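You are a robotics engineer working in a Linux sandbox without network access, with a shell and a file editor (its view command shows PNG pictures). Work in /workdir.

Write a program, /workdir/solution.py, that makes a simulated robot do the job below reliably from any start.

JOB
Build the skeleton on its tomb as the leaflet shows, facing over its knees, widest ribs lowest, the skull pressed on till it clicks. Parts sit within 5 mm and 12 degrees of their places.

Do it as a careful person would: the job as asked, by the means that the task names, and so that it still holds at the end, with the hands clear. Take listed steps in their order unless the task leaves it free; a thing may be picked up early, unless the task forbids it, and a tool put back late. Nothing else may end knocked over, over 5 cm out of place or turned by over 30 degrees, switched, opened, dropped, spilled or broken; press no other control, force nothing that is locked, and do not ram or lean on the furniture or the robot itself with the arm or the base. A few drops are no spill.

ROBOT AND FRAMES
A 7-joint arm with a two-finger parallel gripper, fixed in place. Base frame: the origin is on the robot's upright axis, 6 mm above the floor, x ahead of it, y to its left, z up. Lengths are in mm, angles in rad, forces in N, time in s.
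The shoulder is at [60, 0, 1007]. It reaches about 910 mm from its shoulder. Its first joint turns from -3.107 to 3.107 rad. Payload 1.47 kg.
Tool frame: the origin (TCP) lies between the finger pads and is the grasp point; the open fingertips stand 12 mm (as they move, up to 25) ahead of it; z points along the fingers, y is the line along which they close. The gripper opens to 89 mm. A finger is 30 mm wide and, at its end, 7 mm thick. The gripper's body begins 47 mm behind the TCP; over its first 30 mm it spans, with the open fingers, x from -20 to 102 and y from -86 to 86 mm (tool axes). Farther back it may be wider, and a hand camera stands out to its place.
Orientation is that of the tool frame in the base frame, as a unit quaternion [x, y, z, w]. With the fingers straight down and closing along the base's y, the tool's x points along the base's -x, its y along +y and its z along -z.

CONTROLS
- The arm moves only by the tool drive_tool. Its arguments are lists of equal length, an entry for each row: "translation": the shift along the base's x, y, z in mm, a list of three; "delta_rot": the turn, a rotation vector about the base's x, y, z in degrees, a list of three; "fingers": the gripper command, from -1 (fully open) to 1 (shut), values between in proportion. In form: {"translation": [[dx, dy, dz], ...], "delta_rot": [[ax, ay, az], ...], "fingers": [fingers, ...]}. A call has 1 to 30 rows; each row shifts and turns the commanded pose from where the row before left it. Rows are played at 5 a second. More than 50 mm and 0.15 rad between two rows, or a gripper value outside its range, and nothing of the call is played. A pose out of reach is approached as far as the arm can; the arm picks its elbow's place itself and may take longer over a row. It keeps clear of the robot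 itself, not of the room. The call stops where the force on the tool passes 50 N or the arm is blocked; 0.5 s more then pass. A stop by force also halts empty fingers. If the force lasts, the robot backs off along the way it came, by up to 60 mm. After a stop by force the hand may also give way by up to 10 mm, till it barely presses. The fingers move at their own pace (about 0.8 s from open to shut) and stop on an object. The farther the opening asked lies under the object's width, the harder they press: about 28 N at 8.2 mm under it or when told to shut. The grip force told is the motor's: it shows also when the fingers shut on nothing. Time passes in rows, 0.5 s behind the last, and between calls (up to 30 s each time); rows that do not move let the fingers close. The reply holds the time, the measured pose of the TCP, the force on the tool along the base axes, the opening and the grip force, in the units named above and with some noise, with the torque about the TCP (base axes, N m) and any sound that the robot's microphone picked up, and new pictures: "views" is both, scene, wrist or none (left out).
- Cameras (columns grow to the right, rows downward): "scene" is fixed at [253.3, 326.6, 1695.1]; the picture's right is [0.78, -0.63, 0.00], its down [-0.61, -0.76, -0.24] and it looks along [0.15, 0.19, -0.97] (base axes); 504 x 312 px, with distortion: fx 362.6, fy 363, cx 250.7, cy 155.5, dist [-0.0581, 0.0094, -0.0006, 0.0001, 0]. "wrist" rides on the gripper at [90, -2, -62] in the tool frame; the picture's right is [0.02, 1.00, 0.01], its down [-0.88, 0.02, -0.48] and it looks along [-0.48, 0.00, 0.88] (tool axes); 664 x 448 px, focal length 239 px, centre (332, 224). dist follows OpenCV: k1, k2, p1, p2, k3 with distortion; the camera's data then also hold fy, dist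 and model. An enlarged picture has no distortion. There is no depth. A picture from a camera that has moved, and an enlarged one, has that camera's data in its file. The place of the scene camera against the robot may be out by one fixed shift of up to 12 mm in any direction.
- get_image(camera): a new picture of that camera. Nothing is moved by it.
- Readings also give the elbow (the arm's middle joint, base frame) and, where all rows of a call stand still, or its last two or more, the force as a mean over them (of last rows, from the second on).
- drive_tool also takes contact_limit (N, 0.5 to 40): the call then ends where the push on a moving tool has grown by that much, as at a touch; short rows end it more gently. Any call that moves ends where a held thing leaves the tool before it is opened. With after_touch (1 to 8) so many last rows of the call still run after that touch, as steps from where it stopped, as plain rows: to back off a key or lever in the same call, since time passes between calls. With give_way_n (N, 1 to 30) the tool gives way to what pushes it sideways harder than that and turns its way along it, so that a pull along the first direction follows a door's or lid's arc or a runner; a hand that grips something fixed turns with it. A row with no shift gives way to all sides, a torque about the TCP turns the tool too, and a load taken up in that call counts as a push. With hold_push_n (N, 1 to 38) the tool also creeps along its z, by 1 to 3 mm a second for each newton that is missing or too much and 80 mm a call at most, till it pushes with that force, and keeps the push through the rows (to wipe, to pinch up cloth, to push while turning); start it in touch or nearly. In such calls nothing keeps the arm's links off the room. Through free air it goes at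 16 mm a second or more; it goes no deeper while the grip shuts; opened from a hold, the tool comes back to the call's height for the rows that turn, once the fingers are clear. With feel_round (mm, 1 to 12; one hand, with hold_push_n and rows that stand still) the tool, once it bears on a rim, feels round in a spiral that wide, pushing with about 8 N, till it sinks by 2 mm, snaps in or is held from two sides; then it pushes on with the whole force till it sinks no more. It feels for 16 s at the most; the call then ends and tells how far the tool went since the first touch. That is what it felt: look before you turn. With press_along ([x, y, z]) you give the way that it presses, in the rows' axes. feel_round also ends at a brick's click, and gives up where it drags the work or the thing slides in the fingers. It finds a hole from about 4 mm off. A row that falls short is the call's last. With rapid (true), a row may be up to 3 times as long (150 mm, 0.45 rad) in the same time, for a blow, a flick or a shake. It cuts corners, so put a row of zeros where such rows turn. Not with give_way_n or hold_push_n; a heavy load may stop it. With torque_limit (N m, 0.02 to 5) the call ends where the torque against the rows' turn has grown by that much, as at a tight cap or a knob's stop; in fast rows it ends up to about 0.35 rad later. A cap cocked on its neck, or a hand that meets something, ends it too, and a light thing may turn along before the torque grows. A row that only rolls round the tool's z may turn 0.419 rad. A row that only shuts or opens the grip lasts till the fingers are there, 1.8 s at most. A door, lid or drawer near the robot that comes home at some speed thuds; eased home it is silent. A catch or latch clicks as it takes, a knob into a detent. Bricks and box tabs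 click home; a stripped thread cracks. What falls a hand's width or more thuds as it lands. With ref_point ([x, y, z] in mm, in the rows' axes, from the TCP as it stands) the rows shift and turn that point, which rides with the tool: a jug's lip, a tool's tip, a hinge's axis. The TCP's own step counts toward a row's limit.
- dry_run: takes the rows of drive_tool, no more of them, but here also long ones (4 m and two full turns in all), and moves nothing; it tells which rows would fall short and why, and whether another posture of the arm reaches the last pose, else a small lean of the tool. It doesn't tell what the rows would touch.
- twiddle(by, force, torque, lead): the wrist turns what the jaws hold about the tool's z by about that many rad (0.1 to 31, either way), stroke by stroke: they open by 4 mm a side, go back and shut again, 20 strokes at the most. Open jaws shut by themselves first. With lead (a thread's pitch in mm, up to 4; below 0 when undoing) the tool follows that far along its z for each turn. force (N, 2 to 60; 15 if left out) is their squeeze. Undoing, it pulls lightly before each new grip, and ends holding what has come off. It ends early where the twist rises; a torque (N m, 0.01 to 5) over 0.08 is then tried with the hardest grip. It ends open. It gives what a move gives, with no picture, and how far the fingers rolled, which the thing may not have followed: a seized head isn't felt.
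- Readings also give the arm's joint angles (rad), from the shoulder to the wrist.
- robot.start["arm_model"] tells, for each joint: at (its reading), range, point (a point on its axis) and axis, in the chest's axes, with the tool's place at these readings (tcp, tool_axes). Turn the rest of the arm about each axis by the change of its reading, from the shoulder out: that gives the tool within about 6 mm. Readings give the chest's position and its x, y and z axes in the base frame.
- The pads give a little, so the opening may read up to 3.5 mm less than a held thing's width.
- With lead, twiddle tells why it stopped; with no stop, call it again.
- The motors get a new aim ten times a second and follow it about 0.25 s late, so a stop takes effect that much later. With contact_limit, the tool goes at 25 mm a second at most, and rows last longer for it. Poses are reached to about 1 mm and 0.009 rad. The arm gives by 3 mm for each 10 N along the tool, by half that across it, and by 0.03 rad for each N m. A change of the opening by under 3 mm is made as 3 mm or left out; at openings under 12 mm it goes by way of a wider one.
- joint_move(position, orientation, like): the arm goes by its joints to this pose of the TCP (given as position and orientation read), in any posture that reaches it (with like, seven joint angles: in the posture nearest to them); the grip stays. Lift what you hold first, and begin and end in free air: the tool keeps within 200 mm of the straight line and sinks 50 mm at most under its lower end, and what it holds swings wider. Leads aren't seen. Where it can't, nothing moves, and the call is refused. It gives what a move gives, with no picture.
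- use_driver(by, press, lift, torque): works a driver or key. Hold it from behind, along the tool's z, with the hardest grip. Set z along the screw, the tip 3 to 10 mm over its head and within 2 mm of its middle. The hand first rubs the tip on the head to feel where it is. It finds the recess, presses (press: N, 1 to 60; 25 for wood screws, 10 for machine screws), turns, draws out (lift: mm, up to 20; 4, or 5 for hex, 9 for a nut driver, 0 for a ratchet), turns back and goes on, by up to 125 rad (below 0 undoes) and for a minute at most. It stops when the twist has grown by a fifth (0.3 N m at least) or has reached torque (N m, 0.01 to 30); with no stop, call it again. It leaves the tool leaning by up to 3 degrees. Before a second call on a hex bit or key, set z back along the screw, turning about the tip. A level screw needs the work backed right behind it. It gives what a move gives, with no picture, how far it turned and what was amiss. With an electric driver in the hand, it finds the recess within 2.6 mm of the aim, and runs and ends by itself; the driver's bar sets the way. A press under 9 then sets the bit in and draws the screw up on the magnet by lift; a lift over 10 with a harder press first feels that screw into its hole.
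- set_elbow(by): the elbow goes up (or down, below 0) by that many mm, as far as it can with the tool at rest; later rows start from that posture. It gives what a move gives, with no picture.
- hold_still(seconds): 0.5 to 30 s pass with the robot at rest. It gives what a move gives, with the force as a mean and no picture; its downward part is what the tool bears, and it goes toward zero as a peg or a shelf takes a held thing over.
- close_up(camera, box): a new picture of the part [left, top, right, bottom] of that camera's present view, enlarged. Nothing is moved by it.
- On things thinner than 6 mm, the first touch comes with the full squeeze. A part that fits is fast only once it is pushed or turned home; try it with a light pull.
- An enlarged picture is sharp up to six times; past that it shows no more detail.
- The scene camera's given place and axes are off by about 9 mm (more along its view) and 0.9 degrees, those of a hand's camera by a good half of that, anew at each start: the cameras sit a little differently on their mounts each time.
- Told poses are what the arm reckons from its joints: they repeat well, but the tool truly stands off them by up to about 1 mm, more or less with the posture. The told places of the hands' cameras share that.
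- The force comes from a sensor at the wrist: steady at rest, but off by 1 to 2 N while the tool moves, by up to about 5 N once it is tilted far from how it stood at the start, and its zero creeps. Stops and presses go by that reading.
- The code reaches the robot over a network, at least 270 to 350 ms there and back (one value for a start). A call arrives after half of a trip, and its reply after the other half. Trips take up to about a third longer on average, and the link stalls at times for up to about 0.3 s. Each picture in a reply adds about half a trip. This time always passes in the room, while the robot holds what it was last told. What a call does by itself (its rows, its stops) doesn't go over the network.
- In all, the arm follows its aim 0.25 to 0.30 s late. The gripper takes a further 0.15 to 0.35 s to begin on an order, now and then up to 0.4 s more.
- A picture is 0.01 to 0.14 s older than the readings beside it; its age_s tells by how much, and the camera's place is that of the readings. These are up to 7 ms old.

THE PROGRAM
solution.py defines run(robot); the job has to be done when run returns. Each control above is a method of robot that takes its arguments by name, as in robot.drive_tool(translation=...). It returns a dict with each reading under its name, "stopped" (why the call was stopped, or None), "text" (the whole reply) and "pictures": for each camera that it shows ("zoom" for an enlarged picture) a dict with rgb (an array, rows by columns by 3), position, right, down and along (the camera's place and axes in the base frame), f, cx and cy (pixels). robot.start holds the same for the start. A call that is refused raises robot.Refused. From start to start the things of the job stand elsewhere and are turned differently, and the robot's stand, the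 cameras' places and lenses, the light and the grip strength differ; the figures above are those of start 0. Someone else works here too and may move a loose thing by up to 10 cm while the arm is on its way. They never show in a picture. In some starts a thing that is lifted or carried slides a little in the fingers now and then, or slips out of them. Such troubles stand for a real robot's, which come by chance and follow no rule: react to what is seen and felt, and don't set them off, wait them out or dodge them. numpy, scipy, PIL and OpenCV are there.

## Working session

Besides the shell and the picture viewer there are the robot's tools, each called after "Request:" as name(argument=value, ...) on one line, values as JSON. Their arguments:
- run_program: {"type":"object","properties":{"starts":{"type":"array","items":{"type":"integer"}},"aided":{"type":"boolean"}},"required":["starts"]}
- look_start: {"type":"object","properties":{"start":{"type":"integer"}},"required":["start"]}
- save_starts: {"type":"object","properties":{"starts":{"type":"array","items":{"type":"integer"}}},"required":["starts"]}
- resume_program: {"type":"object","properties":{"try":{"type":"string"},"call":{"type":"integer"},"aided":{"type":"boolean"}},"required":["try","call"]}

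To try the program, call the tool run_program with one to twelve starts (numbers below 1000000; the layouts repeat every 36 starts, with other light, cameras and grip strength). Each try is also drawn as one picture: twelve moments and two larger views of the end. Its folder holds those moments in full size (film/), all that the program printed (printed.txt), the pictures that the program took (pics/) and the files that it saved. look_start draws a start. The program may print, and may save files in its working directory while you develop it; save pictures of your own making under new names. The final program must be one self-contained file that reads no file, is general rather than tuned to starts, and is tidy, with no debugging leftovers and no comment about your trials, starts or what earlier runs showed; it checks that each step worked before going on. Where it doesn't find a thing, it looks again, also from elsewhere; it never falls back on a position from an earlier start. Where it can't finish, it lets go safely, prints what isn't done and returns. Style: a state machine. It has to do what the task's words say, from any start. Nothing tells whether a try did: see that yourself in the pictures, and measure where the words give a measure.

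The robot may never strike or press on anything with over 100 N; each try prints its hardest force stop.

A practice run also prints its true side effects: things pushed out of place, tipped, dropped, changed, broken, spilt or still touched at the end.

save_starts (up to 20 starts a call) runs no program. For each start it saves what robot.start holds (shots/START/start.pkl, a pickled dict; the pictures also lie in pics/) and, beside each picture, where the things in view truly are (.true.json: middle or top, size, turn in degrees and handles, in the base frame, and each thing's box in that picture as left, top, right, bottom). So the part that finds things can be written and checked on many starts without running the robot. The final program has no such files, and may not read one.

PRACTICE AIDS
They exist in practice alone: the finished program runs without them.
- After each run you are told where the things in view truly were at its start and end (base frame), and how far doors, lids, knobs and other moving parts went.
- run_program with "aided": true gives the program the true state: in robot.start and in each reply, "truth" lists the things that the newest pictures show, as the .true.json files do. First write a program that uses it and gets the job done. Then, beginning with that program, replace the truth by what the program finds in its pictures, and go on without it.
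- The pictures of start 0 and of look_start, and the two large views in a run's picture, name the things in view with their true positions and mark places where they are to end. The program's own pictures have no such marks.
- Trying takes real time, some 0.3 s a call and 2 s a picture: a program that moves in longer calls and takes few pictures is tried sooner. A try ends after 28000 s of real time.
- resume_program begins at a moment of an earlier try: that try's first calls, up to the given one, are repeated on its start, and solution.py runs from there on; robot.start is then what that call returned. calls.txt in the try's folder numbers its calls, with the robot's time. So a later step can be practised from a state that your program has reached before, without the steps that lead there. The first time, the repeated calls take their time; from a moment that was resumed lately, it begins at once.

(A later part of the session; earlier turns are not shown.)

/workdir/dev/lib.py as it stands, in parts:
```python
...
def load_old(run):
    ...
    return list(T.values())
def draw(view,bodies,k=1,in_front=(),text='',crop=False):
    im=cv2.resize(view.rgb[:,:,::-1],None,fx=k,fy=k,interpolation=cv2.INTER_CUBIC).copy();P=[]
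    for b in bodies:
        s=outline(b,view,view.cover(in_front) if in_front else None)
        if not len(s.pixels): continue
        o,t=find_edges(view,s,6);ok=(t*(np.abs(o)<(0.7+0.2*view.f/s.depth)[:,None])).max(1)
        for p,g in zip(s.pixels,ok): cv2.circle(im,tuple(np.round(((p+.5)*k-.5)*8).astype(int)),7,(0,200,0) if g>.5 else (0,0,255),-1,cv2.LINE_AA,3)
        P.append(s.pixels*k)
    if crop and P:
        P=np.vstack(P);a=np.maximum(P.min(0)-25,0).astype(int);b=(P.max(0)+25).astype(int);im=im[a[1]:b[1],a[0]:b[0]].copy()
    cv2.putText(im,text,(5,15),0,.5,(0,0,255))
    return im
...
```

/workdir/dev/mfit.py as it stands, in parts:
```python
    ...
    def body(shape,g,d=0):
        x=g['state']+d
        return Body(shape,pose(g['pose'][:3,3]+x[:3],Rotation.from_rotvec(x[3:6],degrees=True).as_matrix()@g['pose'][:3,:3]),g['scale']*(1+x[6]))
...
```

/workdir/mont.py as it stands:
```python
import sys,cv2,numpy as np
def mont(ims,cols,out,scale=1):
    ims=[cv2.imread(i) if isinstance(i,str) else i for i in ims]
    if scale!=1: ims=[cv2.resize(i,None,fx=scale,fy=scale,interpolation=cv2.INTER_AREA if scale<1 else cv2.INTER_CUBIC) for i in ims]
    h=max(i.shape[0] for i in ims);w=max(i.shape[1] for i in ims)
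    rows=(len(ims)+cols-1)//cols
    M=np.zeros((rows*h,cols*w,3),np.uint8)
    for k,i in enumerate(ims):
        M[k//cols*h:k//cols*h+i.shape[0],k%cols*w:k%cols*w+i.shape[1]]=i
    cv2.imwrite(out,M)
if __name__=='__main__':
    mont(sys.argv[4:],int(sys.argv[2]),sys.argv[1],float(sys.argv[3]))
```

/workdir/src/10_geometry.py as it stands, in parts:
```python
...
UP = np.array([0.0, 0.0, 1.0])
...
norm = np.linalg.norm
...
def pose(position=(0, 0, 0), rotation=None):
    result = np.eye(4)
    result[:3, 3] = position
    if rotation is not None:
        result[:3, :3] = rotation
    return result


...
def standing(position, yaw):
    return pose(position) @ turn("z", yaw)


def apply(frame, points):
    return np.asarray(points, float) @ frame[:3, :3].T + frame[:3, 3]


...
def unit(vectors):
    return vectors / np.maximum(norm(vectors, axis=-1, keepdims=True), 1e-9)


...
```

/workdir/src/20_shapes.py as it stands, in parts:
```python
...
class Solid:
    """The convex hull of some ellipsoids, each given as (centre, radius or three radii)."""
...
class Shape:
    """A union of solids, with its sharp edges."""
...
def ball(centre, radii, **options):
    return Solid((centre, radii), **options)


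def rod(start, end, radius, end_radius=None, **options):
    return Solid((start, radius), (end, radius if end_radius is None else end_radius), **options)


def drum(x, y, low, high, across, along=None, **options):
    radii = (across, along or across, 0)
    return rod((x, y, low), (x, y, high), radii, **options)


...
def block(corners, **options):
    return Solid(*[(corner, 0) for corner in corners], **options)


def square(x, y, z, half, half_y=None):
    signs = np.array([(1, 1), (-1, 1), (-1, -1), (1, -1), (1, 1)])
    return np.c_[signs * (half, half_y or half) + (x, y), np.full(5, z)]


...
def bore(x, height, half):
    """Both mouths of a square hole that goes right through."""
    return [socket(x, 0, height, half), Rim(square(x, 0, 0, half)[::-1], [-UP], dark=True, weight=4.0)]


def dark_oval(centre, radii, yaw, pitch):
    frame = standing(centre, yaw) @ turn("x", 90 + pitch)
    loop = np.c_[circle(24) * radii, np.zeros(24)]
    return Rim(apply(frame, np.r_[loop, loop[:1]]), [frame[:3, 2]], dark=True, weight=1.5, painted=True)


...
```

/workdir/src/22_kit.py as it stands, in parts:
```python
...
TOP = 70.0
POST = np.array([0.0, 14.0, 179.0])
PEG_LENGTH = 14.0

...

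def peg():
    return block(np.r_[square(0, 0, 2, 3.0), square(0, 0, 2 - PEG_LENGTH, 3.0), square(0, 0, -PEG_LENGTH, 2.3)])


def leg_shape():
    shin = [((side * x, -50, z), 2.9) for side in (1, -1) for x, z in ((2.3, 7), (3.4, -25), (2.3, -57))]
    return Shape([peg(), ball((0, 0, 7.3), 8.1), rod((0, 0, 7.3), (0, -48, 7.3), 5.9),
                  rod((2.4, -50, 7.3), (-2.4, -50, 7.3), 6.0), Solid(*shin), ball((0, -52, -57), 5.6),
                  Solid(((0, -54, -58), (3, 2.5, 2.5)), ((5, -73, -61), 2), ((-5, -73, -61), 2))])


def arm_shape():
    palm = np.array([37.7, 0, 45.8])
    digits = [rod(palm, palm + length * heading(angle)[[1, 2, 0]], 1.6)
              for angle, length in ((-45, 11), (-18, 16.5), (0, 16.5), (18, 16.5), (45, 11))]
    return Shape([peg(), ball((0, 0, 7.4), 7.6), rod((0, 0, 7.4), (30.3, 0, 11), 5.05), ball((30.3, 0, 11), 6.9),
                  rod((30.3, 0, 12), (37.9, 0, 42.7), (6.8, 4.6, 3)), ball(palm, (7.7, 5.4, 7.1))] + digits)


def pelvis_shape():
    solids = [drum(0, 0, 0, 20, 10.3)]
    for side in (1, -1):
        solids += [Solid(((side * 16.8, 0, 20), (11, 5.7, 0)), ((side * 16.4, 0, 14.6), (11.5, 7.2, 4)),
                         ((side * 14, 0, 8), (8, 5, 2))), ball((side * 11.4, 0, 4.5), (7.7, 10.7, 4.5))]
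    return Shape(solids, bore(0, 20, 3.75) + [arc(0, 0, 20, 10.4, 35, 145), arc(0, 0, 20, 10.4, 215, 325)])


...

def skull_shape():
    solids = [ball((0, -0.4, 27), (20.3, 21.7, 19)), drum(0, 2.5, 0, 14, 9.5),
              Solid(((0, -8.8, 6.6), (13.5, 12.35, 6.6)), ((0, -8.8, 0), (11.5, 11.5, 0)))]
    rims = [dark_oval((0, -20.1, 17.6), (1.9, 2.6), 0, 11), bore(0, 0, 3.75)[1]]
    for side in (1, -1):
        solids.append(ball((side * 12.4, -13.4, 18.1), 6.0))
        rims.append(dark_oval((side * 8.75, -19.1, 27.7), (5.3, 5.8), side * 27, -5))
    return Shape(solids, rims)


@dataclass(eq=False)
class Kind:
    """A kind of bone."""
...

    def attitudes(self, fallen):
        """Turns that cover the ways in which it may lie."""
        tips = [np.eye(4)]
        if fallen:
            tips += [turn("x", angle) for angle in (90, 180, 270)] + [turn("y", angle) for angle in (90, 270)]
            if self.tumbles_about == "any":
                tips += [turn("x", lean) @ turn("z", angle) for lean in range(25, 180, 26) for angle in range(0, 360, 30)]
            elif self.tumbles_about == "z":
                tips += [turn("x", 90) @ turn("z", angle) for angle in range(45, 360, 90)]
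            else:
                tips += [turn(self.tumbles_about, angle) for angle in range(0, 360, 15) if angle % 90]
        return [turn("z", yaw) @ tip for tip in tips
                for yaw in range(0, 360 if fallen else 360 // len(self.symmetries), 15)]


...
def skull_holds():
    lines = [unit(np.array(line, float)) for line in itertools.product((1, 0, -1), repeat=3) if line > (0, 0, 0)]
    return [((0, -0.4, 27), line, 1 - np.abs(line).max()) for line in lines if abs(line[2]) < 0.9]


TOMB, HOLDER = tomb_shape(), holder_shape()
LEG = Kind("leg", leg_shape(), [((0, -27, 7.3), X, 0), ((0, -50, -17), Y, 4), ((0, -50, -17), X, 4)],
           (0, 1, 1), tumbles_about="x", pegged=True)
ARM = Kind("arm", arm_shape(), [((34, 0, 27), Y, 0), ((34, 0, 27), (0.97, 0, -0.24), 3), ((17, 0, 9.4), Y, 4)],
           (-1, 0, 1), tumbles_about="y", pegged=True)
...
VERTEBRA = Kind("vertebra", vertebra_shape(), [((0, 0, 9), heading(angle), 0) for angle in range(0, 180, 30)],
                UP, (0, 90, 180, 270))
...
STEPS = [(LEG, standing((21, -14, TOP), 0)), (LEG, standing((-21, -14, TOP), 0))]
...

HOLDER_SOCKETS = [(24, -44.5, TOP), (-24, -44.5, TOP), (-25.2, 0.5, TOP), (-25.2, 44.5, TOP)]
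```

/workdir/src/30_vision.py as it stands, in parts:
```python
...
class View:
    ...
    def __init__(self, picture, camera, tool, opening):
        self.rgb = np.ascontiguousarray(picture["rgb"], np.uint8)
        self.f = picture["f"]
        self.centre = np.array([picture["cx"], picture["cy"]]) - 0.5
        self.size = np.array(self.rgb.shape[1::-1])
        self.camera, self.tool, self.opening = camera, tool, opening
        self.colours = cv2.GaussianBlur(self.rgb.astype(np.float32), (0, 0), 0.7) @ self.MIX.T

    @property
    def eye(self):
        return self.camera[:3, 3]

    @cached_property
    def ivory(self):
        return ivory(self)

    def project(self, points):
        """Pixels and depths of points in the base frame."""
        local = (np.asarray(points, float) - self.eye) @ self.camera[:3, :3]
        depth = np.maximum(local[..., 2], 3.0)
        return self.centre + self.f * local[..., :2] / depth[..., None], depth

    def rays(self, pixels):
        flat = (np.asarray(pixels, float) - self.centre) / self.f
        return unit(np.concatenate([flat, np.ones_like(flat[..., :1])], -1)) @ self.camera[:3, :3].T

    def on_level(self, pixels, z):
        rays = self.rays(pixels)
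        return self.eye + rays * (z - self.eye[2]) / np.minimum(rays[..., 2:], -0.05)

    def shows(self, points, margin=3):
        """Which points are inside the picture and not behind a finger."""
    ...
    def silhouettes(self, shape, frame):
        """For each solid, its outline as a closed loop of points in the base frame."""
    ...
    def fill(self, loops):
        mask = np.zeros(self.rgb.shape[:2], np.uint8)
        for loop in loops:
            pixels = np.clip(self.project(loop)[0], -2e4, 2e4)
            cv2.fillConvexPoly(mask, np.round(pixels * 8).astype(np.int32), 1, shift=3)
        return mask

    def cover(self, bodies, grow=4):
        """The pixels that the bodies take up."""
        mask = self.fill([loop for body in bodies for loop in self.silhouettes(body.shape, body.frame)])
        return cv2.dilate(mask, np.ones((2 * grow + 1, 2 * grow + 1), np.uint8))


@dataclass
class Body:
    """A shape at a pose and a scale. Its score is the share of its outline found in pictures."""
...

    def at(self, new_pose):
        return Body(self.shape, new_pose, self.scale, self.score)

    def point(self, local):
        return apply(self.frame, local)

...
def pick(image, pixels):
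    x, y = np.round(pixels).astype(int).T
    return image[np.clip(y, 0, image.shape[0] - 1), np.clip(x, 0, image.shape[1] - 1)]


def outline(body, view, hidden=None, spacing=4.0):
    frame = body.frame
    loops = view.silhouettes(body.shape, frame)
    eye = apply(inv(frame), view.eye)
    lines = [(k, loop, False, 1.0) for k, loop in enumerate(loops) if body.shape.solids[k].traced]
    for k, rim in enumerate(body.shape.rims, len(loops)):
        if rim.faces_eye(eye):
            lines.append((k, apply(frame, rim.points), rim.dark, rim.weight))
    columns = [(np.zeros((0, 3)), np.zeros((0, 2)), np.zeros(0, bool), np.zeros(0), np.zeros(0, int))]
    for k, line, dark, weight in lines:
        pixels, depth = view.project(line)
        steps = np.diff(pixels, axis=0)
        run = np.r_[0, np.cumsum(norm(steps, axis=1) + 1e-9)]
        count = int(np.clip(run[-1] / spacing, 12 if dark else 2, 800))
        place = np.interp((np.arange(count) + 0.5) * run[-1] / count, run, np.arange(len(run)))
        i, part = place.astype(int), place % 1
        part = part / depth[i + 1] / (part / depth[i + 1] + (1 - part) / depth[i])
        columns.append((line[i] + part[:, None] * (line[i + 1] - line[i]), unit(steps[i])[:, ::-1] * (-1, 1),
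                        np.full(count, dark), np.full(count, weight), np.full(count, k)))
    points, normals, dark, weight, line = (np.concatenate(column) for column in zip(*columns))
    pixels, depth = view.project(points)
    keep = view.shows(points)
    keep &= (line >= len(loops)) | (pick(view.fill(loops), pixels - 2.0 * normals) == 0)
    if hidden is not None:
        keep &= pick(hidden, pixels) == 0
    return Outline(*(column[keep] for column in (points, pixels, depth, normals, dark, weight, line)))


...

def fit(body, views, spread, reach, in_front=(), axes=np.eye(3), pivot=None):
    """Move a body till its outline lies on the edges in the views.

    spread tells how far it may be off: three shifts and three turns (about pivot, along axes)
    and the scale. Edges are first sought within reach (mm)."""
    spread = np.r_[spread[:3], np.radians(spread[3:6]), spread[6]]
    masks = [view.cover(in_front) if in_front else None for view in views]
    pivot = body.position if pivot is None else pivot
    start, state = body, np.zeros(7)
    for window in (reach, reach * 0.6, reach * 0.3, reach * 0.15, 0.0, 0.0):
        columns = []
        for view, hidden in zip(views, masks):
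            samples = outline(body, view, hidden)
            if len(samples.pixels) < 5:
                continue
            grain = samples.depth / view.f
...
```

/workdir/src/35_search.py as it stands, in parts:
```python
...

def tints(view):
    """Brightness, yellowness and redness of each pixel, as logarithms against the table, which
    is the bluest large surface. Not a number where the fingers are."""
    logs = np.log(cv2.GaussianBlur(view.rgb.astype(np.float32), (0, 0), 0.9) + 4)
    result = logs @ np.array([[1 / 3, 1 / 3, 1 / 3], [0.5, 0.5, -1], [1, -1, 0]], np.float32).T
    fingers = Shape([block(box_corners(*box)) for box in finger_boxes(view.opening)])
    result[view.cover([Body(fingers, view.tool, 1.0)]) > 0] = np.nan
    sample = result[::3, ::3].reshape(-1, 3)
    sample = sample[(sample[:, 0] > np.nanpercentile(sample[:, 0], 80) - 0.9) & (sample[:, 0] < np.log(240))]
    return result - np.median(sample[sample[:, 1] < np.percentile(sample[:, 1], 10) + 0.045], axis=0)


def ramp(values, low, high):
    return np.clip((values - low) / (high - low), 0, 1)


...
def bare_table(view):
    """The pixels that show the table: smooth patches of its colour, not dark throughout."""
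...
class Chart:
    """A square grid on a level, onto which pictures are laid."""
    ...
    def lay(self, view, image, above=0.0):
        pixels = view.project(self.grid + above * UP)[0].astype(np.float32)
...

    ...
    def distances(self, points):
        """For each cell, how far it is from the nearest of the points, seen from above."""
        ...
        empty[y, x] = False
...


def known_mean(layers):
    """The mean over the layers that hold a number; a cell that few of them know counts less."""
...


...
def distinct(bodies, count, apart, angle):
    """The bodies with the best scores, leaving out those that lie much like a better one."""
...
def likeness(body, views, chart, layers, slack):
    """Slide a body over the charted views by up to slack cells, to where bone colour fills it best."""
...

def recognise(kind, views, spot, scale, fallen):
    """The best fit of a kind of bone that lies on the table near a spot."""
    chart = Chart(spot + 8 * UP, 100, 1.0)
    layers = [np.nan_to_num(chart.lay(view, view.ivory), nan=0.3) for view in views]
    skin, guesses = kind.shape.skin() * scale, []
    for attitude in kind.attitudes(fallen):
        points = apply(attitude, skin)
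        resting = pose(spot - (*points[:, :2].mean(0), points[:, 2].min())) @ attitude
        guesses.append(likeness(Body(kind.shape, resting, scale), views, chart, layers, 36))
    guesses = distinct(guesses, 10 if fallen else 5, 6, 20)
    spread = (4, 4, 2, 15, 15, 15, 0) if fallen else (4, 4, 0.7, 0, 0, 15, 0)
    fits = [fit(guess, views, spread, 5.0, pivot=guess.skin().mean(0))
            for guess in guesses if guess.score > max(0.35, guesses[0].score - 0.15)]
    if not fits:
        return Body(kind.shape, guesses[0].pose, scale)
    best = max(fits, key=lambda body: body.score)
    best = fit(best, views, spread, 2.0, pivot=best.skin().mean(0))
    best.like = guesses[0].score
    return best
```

```bash
cd /workdir && python3 - <<'EOF'
p='/workdir/src/22_kit.py';s=open(p).read()
a=s.index('def peg():');b=s.index('def pelvis_shape')
s=s[:a]+'''def peg():
    return block(np.r_[square(0, 0, 2, 3.04), square(0, 0, 2 - PEG_LENGTH, 3.04), square(0, 0, -PEG_LENGTH, 2.0)])


def leg_shape():
    shin = [((side * x, y, z), 2.85) for side in (1, -1) for x, y, z in ((2.85, -50, 9), (3.3, -54.2, -55.4))]
    foot = [((0, -55.5, -55.8), 2.1), ((4.8, -73.4, -60.3), 2.2), ((-4.8, -73.4, -60.3), 2.2)]
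    return Shape([peg(), ball((0, 0, 8), 8.1), rod((0, 0, 8), (0, -48, 9), 5.9), Solid(*shin), Solid(*foot),
                  rod((2.35, -49.9, 9.05), (-2.35, -49.9, 9.05), 6.15), ball((0, -54.2, -55.4), 5.7)])


def arm_shape():
    forearm = [((x + side * 2, 0, z), 4.4) for side in (1, -1) for x, z in ((30.65, 15.6), (35.95, 42.85))]
    digits = [rod((36, 0, 43.4), (36 + x, 0, z), 1.8)
              for x, z in ((-10.2, 55.95), (-5.2, 63.1), (0, 65.5), (5.2, 63.1), (10.2, 55.95))]
    return Shape([peg(), ball((0, 0, 7.6), 7.6), rod((0, 0, 7.6), (30, 0, 12.6), 5.05), ball((30, 0, 12.6), 6.9),
                  Solid(*forearm), ball((36, 0, 47.6), (7.65, 5.4, 7.1))] + digits)


'''+s[b:]
a=s.index('def skull_shape');b=s.index('@dataclass(eq=False)')
s=s[:a]+'''def skull_shape():
    solids = [ball(CRANIUM, (20.3, 21.75, 19)), drum(0, 0, 0, 14, 9.4),
              Solid(((0, -11.4, 5.6), (13.25, 12.8, 5.6)), ((0, -10.9, 0), (11.6, 12.0, 0)))]
    rims = [dark_oval((0, -22.85, 17.55), (1.85, 2.55), 0, 9), bore(0, 0, 3.8)[1]]
    for side in (1, -1):
        solids.append(ball((side * 12.4, -16, 18), 6.0))
        rims.append(dark_oval((side * 8.75, -21.85, 27.6), (5.35, 5.85), side * 26.5, -3.5))
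    return Shape(solids, rims)


'''+s[b:]
s=s.replace('PEG_LENGTH = 14.0','PEG_LENGTH = 13.0\nCRANIUM = (0.0, -3.1, 27.0)').replace('[((0, -0.4, 27), line,','[(CRANIUM, line,')
s=s.replace('((0, -27, 7.3), X, 0), ((0, -50, -17), Y, 4), ((0, -50, -17), X, 4)','((0, -25.5, 8.5), X, 0), ((0, -51.6, -15), Y, 4), ((0, -51.6, -15), X, 4)')
s=s.replace('[((34, 0, 27), Y, 0), ((34, 0, 27), (0.97, 0, -0.24), 3), ((17, 0, 9.4), Y, 4)]','[((34.5, 0, 35), Y, 0), ((33.5, 0, 30), (0.98, 0, -0.19), 3)]')
s=s.replace('[(24, -44.5, TOP), (-24, -44.5, TOP), (-25.2, 0.5, TOP), (-25.2, 44.5, TOP)]','[(24, -44, TOP), (-24, -44, TOP), (-26, 0.3, TOP), (-26, 44.3, TOP)]')
open(p,'w').write(s)

p='/workdir/src/30_vision.py';s=open(p).read()
s=s.replace('''    if hidden is not None:
        keep &= pick(hidden, pixels) == 0
''','''    if hidden is not None:
        keep &= pick(hidden, pixels / 2) > depth - 5
''')
a=s.index('    def cover(self');b=s.index('@dataclass\nclass Body')
s=s[:a]+'''    def depths(self, points, typical):
        """A half-size map of the nearest depth of surfaces given as points about 3 mm apart."""
        nearest = np.full(self.size[::-1] // 2 + 1, 1e4, np.float32)
        pixels, depth = self.project(points)
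        inside = (pixels > 0).all(1) & (pixels < self.size - 1).all(1)
        x, y = np.round(pixels[inside] / 2).astype(int).T
        np.minimum.at(nearest, (y, x), depth[inside])
        width = 2 * int(1.15 * self.f / typical) + 1
        return cv2.erode(nearest, np.ones((width, width), np.uint8))


'''+s[b:]
s=s.replace('def fit(body, views, spread, reach, in_front=(), axes','def fit(body, views, spread, reach, others=None, axes')
s=s.replace('''    masks = [view.cover(in_front) if in_front else None for view in views]
''','''    masks = [None if others is None else view.depths(others, norm(body.position - view.eye)) for view in views]
''').replace('''Edges are first sought within reach (mm)."""''','''Edges are first sought within reach (mm). others are points on things that may hide it."""''')
s=s.replace('@dataclass\nclass Body','@dataclass(eq=False)\nclass Body')
open(p,'w').write(s)
p='/workdir/src/35_search.py';s=open(p).read()
s=s.replace('''result[view.cover([Body(fingers, view.tool, 1.0)]) > 0] = np.nan''','''result[cv2.dilate(view.fill(view.silhouettes(fingers, view.tool)), np.ones((9, 9), np.uint8)) > 0] = np.nan''')
a=s.index('def recognise(')
s=s[:a]+'''def recognise(kind, views, spot, scale, fallen, others):
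    """The best fit of a kind of bone that lies on the level of a spot, near it."""
    chart = Chart(spot + 8 * UP, 100, 1.0)
    layers = [np.nan_to_num(chart.lay(view, view.ivory), nan=0.3) for view in views]
    skin, guesses = kind.skin() * scale, []
    for attitude in kind.attitudes(fallen):
        points = apply(attitude, skin)
        resting = pose(spot - (*points[:, :2].mean(0), points[:, 2].min())) @ attitude
        guesses.append(likeness(Body(kind, resting, scale), views, chart, layers, 36))
    guesses = distinct(guesses, 10 if fallen else 5, 6, 20)
    spread = (4, 4, 2, 15, 15, 15, 0) if fallen else (4, 4, 0.7, 0, 0, 15, 0)
    fits = [fit(guess, views, spread, 5.0, others, pivot=guess.middle)
            for guess in guesses if guess.score > max(0.3, guesses[0].score - 0.15)]
    if not fits:
        return Body(kind, guesses[0].pose, scale)
    best = max(fits, key=lambda body: body.score)
    best = fit(best, views, spread, 2.0, others, pivot=best.middle)
    best.score *= ramp(likeness(best, views, chart, layers, 1).score, *((0.45, 0.7) if kind is VERTEBRA else (0.1, 0.4)))
    return best


'''
open(p,'w').write(s)
p='/workdir/src/30_vision.py';s=open(p).read()
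s=s.replace('''    def at(self, new_pose):''','''    @property
    def middle(self):
        return self.point(self.shape.skin().mean(0))

    def at(self, new_pose):''')
open(p,'w').write(s)

p='/workdir/src/22_kit.py';s=open(p).read()
a=s.index('@dataclass(eq=False)');b=s.index('    def attitudes')
s=s[:a]+'''class Kind(Shape):
    """A kind of bone.

    holds: where it can be gripped: a point between the pads, the line they close along, a cost.
    best_seen_from: where the camera should be while the bone is held.
    symmetries: the turns about z after which it is the same.
    tumbles_about: fallen over, it has this axis either level or upright."""

    def __init__(self, name, shape, holds, best_seen_from=UP, symmetries=(0,), tumbles_about="z", pegged=False):
        super().__init__(shape.solids, shape.rims)
        self.name, self.holds, self.best_seen_from = name, holds, unit(np.array(best_seen_from, float))
        self.symmetries, self.tumbles_about, self.pegged = symmetries, tumbles_about, pegged

'''+s[b:]
open(p,'w').write(s)
EOF
cat > src/40_scene.py <<'EOF'
# ---------------------------------------------------------------- what is on the table

class Scene:
    """All that is known about the table and the things on it."""

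    def __init__(self, middle):
        self.middle = middle
        self.tomb = self.holder = None
        self.loose = []                  # bones on the table or in the holder
        self.placed = {}                 # step number -> the bone's pose in the tomb's frame
        self.clutter = np.zeros((0, 3))  # points on things that are no part of the job
        self.chart = self.inland = self.bare = None

    @property
    def table(self):
        return self.middle[2]

    @property
    def scale(self):
        return self.tomb.scale

    def place(self, step):
        """The bone of a step where it belongs."""
        kind, place = STEPS[step]
        return Body(kind, self.tomb.pose @ pose(place[:3, 3] * self.scale, place[:3, :3]), self.scale)

    def built(self, step):
        """The bone of a finished step where it was last seen."""
        return self.place(step).at(self.tomb.pose @ self.placed[step])

    def points(self, *without, clutter=True):
        """Points on everything, except on the given bodies or the bones of the given steps."""
        bodies = [body for body in [self.tomb, self.holder] + self.loose if body and body not in without]
        bodies += [self.built(step) for step in self.placed if step not in without]
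        return np.vstack([body.skin() for body in bodies] + [self.clutter if clutter else self.clutter[:0]])

    def chart_table(self, views):
        """Note where the table is bare and how far each cell is from its edge."""
        self.chart = Chart(self.middle, 520, 4.0)
        self.bare = np.nansum([self.chart.lay(view, view.bare) for view in views], 0) > 0.9
        patches, _ = ndimage.label(ndimage.binary_opening(self.bare, iterations=2))
        floor = known_mean([self.chart.lay(view, view.tints[..., 1].copy()) for view in views]) > 0.2
        top, _ = ndimage.label(ndimage.binary_opening(~floor, iterations=3))
        cells = np.argwhere((patches > 0) & (top == np.bincount(top[(patches > 0) & (top > 0)]).argmax()))
        outline_ = cv2.convexHull(cells[:, ::-1].astype(np.int32))
        self.inland = ndimage.distance_transform_edt(
            cv2.fillConvexPoly(np.zeros(floor.shape, np.uint8), outline_, 1)) * self.chart.grain
        self.bare |= floor & (self.inland < 10)

    def chart_clutter(self, views):
        """Find the other things: where the table is not bare, as high as no view sees past them."""
        chart = self.chart
        unknown = ~self.bare & (chart.distances(self.points(clutter=False)) > 9)
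        patches, _ = ndimage.label(ndimage.binary_opening(unknown, iterations=2))
        points = [np.zeros((0, 3))]
        for patch in np.unique(patches[(self.inland > 15) & (patches > 0)]):
            inside = ndimage.distance_transform_edt(patches == patch) * chart.grain
            feet, depth = chart.grid[inside > 4], inside[inside > 4]
            leaflet = depth.max() > 85
            for height in np.arange(0, 285 if leaflet else 130, 7.0):
                standing_ = depth >= 0.4 * height if leaflet else np.ones(len(feet), bool)
                for view in views:
                    pixels = view.project(feet + height * UP)[0]
                    standing_ &= (pick(view.bare, pixels) == 0) | ((pixels < 0) | (pixels > view.size)).any(1)
                feet, depth = feet[standing_], depth[standing_]
                points.append((feet[depth < 0.4 * height + 10] if leaflet else feet) + height * UP)
        self.clutter = np.vstack(points)

    def edge_distance(self, points):
        return pick(self.inland, self.chart.cells(points))

    def promising_spots(self, views, level):
        """A chart of how likely a bone that is not yet known lies on a level."""
        chart = Chart((*self.middle[:2], level), 520, 4.0)
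        bone = known_mean([chart.lay(view, cv2.blur(view.ivory, (3, 3)), 9.0) for view in views])
        bone *= (self.inland > 4) & (chart.distances(self.points(self.tomb, self.holder, clutter=False)) > 6)
        return chart, cv2.GaussianBlur(bone, (0, 0), 2.0) - cv2.GaussianBlur(bone, (0, 0), 9.0)


EOF
python3 - <<'EOF'
p='/workdir/src/30_vision.py';s=open(p).read()
s=s.replace('''    @cached_property
    def ivory(self):
        return ivory(self)
''','''    @cached_property
    def tints(self):
        return tints(self)

    @cached_property
    def ivory(self):
        return ivory(self)

    @cached_property
    def bare(self):
        return bare_table(self)
''')
open(p,'w').write(s)
p='/workdir/src/35_search.py';s=open(p).read()
s=s.replace('tints(view)','view.tints').replace('def view.tints','def tints(view)')
open(p,'w').write(s)
p='/workdir/dev/lib.py';s=open(p).read()
s=s.replace("in_front=(),text","others=None,text").replace("view.cover(in_front) if in_front else None","None if others is None else view.depths(others,norm(b.position-view.eye))")
open(p,'w').write(s)
EOF
cd dev; cat > d3.py <<'EOF'
from lib import *
RUNS={1:'010_start1',2:'010_start2',**{s:f'014_start{s}' for s in(3,8,12,15,18,23)}}
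ims=[]
for s,r in RUNS.items():
    V=[v for v in load_old(r) if v.tag=='cal'];T={t['name']:t for v in V for t in v.truth};z=T['stone tomb']['foot_top_z'][0];k=T['stone tomb']['size'][2]/179
    S=Scene(np.array([400,420,z]));B=lambda sh,t:Body(sh,standing([*t['centre'][:2],z],t['yaw']),k)
    S.tomb=B(TOMB,T['stone tomb']);S.holder=B(HOLDER,T['limb holder'])
    S.loose=[Body(kd,S.holder.pose@pose(np.array(p)*k),k) for kd,p in zip((LEG,LEG,ARM,ARM),HOLDER_SOCKETS)]
    t=time.time();S.chart_table(V);S.chart_clutter(V);c,m=S.promising_spots(V,z);print(s,len(S.clutter),time.time()-t)
    H=np.zeros(m.shape);x,y=np.round(c.cells(S.clutter)).astype(int).T;np.maximum.at(H,(y,x),S.clutter[:,2]-z+1)
    im=cv2.applyColorMap(np.clip(H*1.5,0,255).astype(np.uint8),cv2.COLORMAP_JET);im[H==0]=(S.bare*60+(S.inland>0)*60)[H==0][:,None]
    ims+=[im[::-1].copy(),cv2.applyColorMap(np.clip(m*500,0,255).astype(np.uint8),cv2.COLORMAP_JET)[::-1].copy()]
    if 'skeleton leaflet' in T: print(T['skeleton leaflet'])
mont(ims,4,'/workdir/tmp/m.png',1.6)
EOF
python3 d3.py
```

```text
1 56759 1.1005184650421143
{'name': 'skeleton leaflet', 'centre': [514.0, 736.0, 862.0], 'size': [403.0, 185.0, 254.0], 'yaw': -45.0, 'tilt': 0, 'foot_top_z': [735.0, 990.0]}
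2 46750 0.39456701278686523
{'name': 'skeleton leaflet', 'centre': [708.0, 525.0, 860.0], 'size': [411.0, 189.0, 260.0], 'yaw': -52.0, 'tilt': 0, 'foot_top_z': [730.0, 990.0]}
3 67017 0.4440939426422119
{'name': 'skeleton leaflet', 'centre': [520.0, 620.0, 878.0], 'size': [448.0, 205.0, 283.0], 'yaw': -41.0, 'tilt': 0, 'foot_top_z': [736.0, 1019.0]}
8 53235 0.46379780769348145
{'name': 'skeleton leaflet', 'centre': [585.0, 642.0, 877.0], 'size': [406.0, 186.0, 257.0], 'yaw': -35.0, 'tilt': 0, 'foot_top_z': [749.0, 1005.0]}
12 63270 0.45127439498901367
{'name': 'skeleton leaflet', 'centre': [616.0, 629.0, 882.0], 'size': [418.0, 192.0, 264.0], 'yaw': -40.0, 'tilt': 0, 'foot_top_z': [750.0, 1014.0]}
15 63592 0.48526573181152344
{'name': 'skeleton leaflet', 'centre': [505.0, 576.0, 863.0], 'size': [409.0, 188.0, 259.0], 'yaw': -37.0, 'tilt': 0, 'foot_top_z': [734.0, 993.0]}
18 64410 0.49106669425964355
{'name': 'skeleton leaflet', 'centre': [566.0, 613.0, 870.0], 'size': [408.0, 187.0, 258.0], 'yaw': -47.0, 'tilt': 0, 'foot_top_z': [741.0, 999.0]}
23 58065 0.46621084213256836
{'name': 'skeleton leaflet', 'centre': [602.0, 658.0, 876.0], 'size': [411.0, 189.0, 260.0], 'yaw': -61.0, 'tilt': 0, 'foot_top_z': [746.0, 1006.0]}
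```

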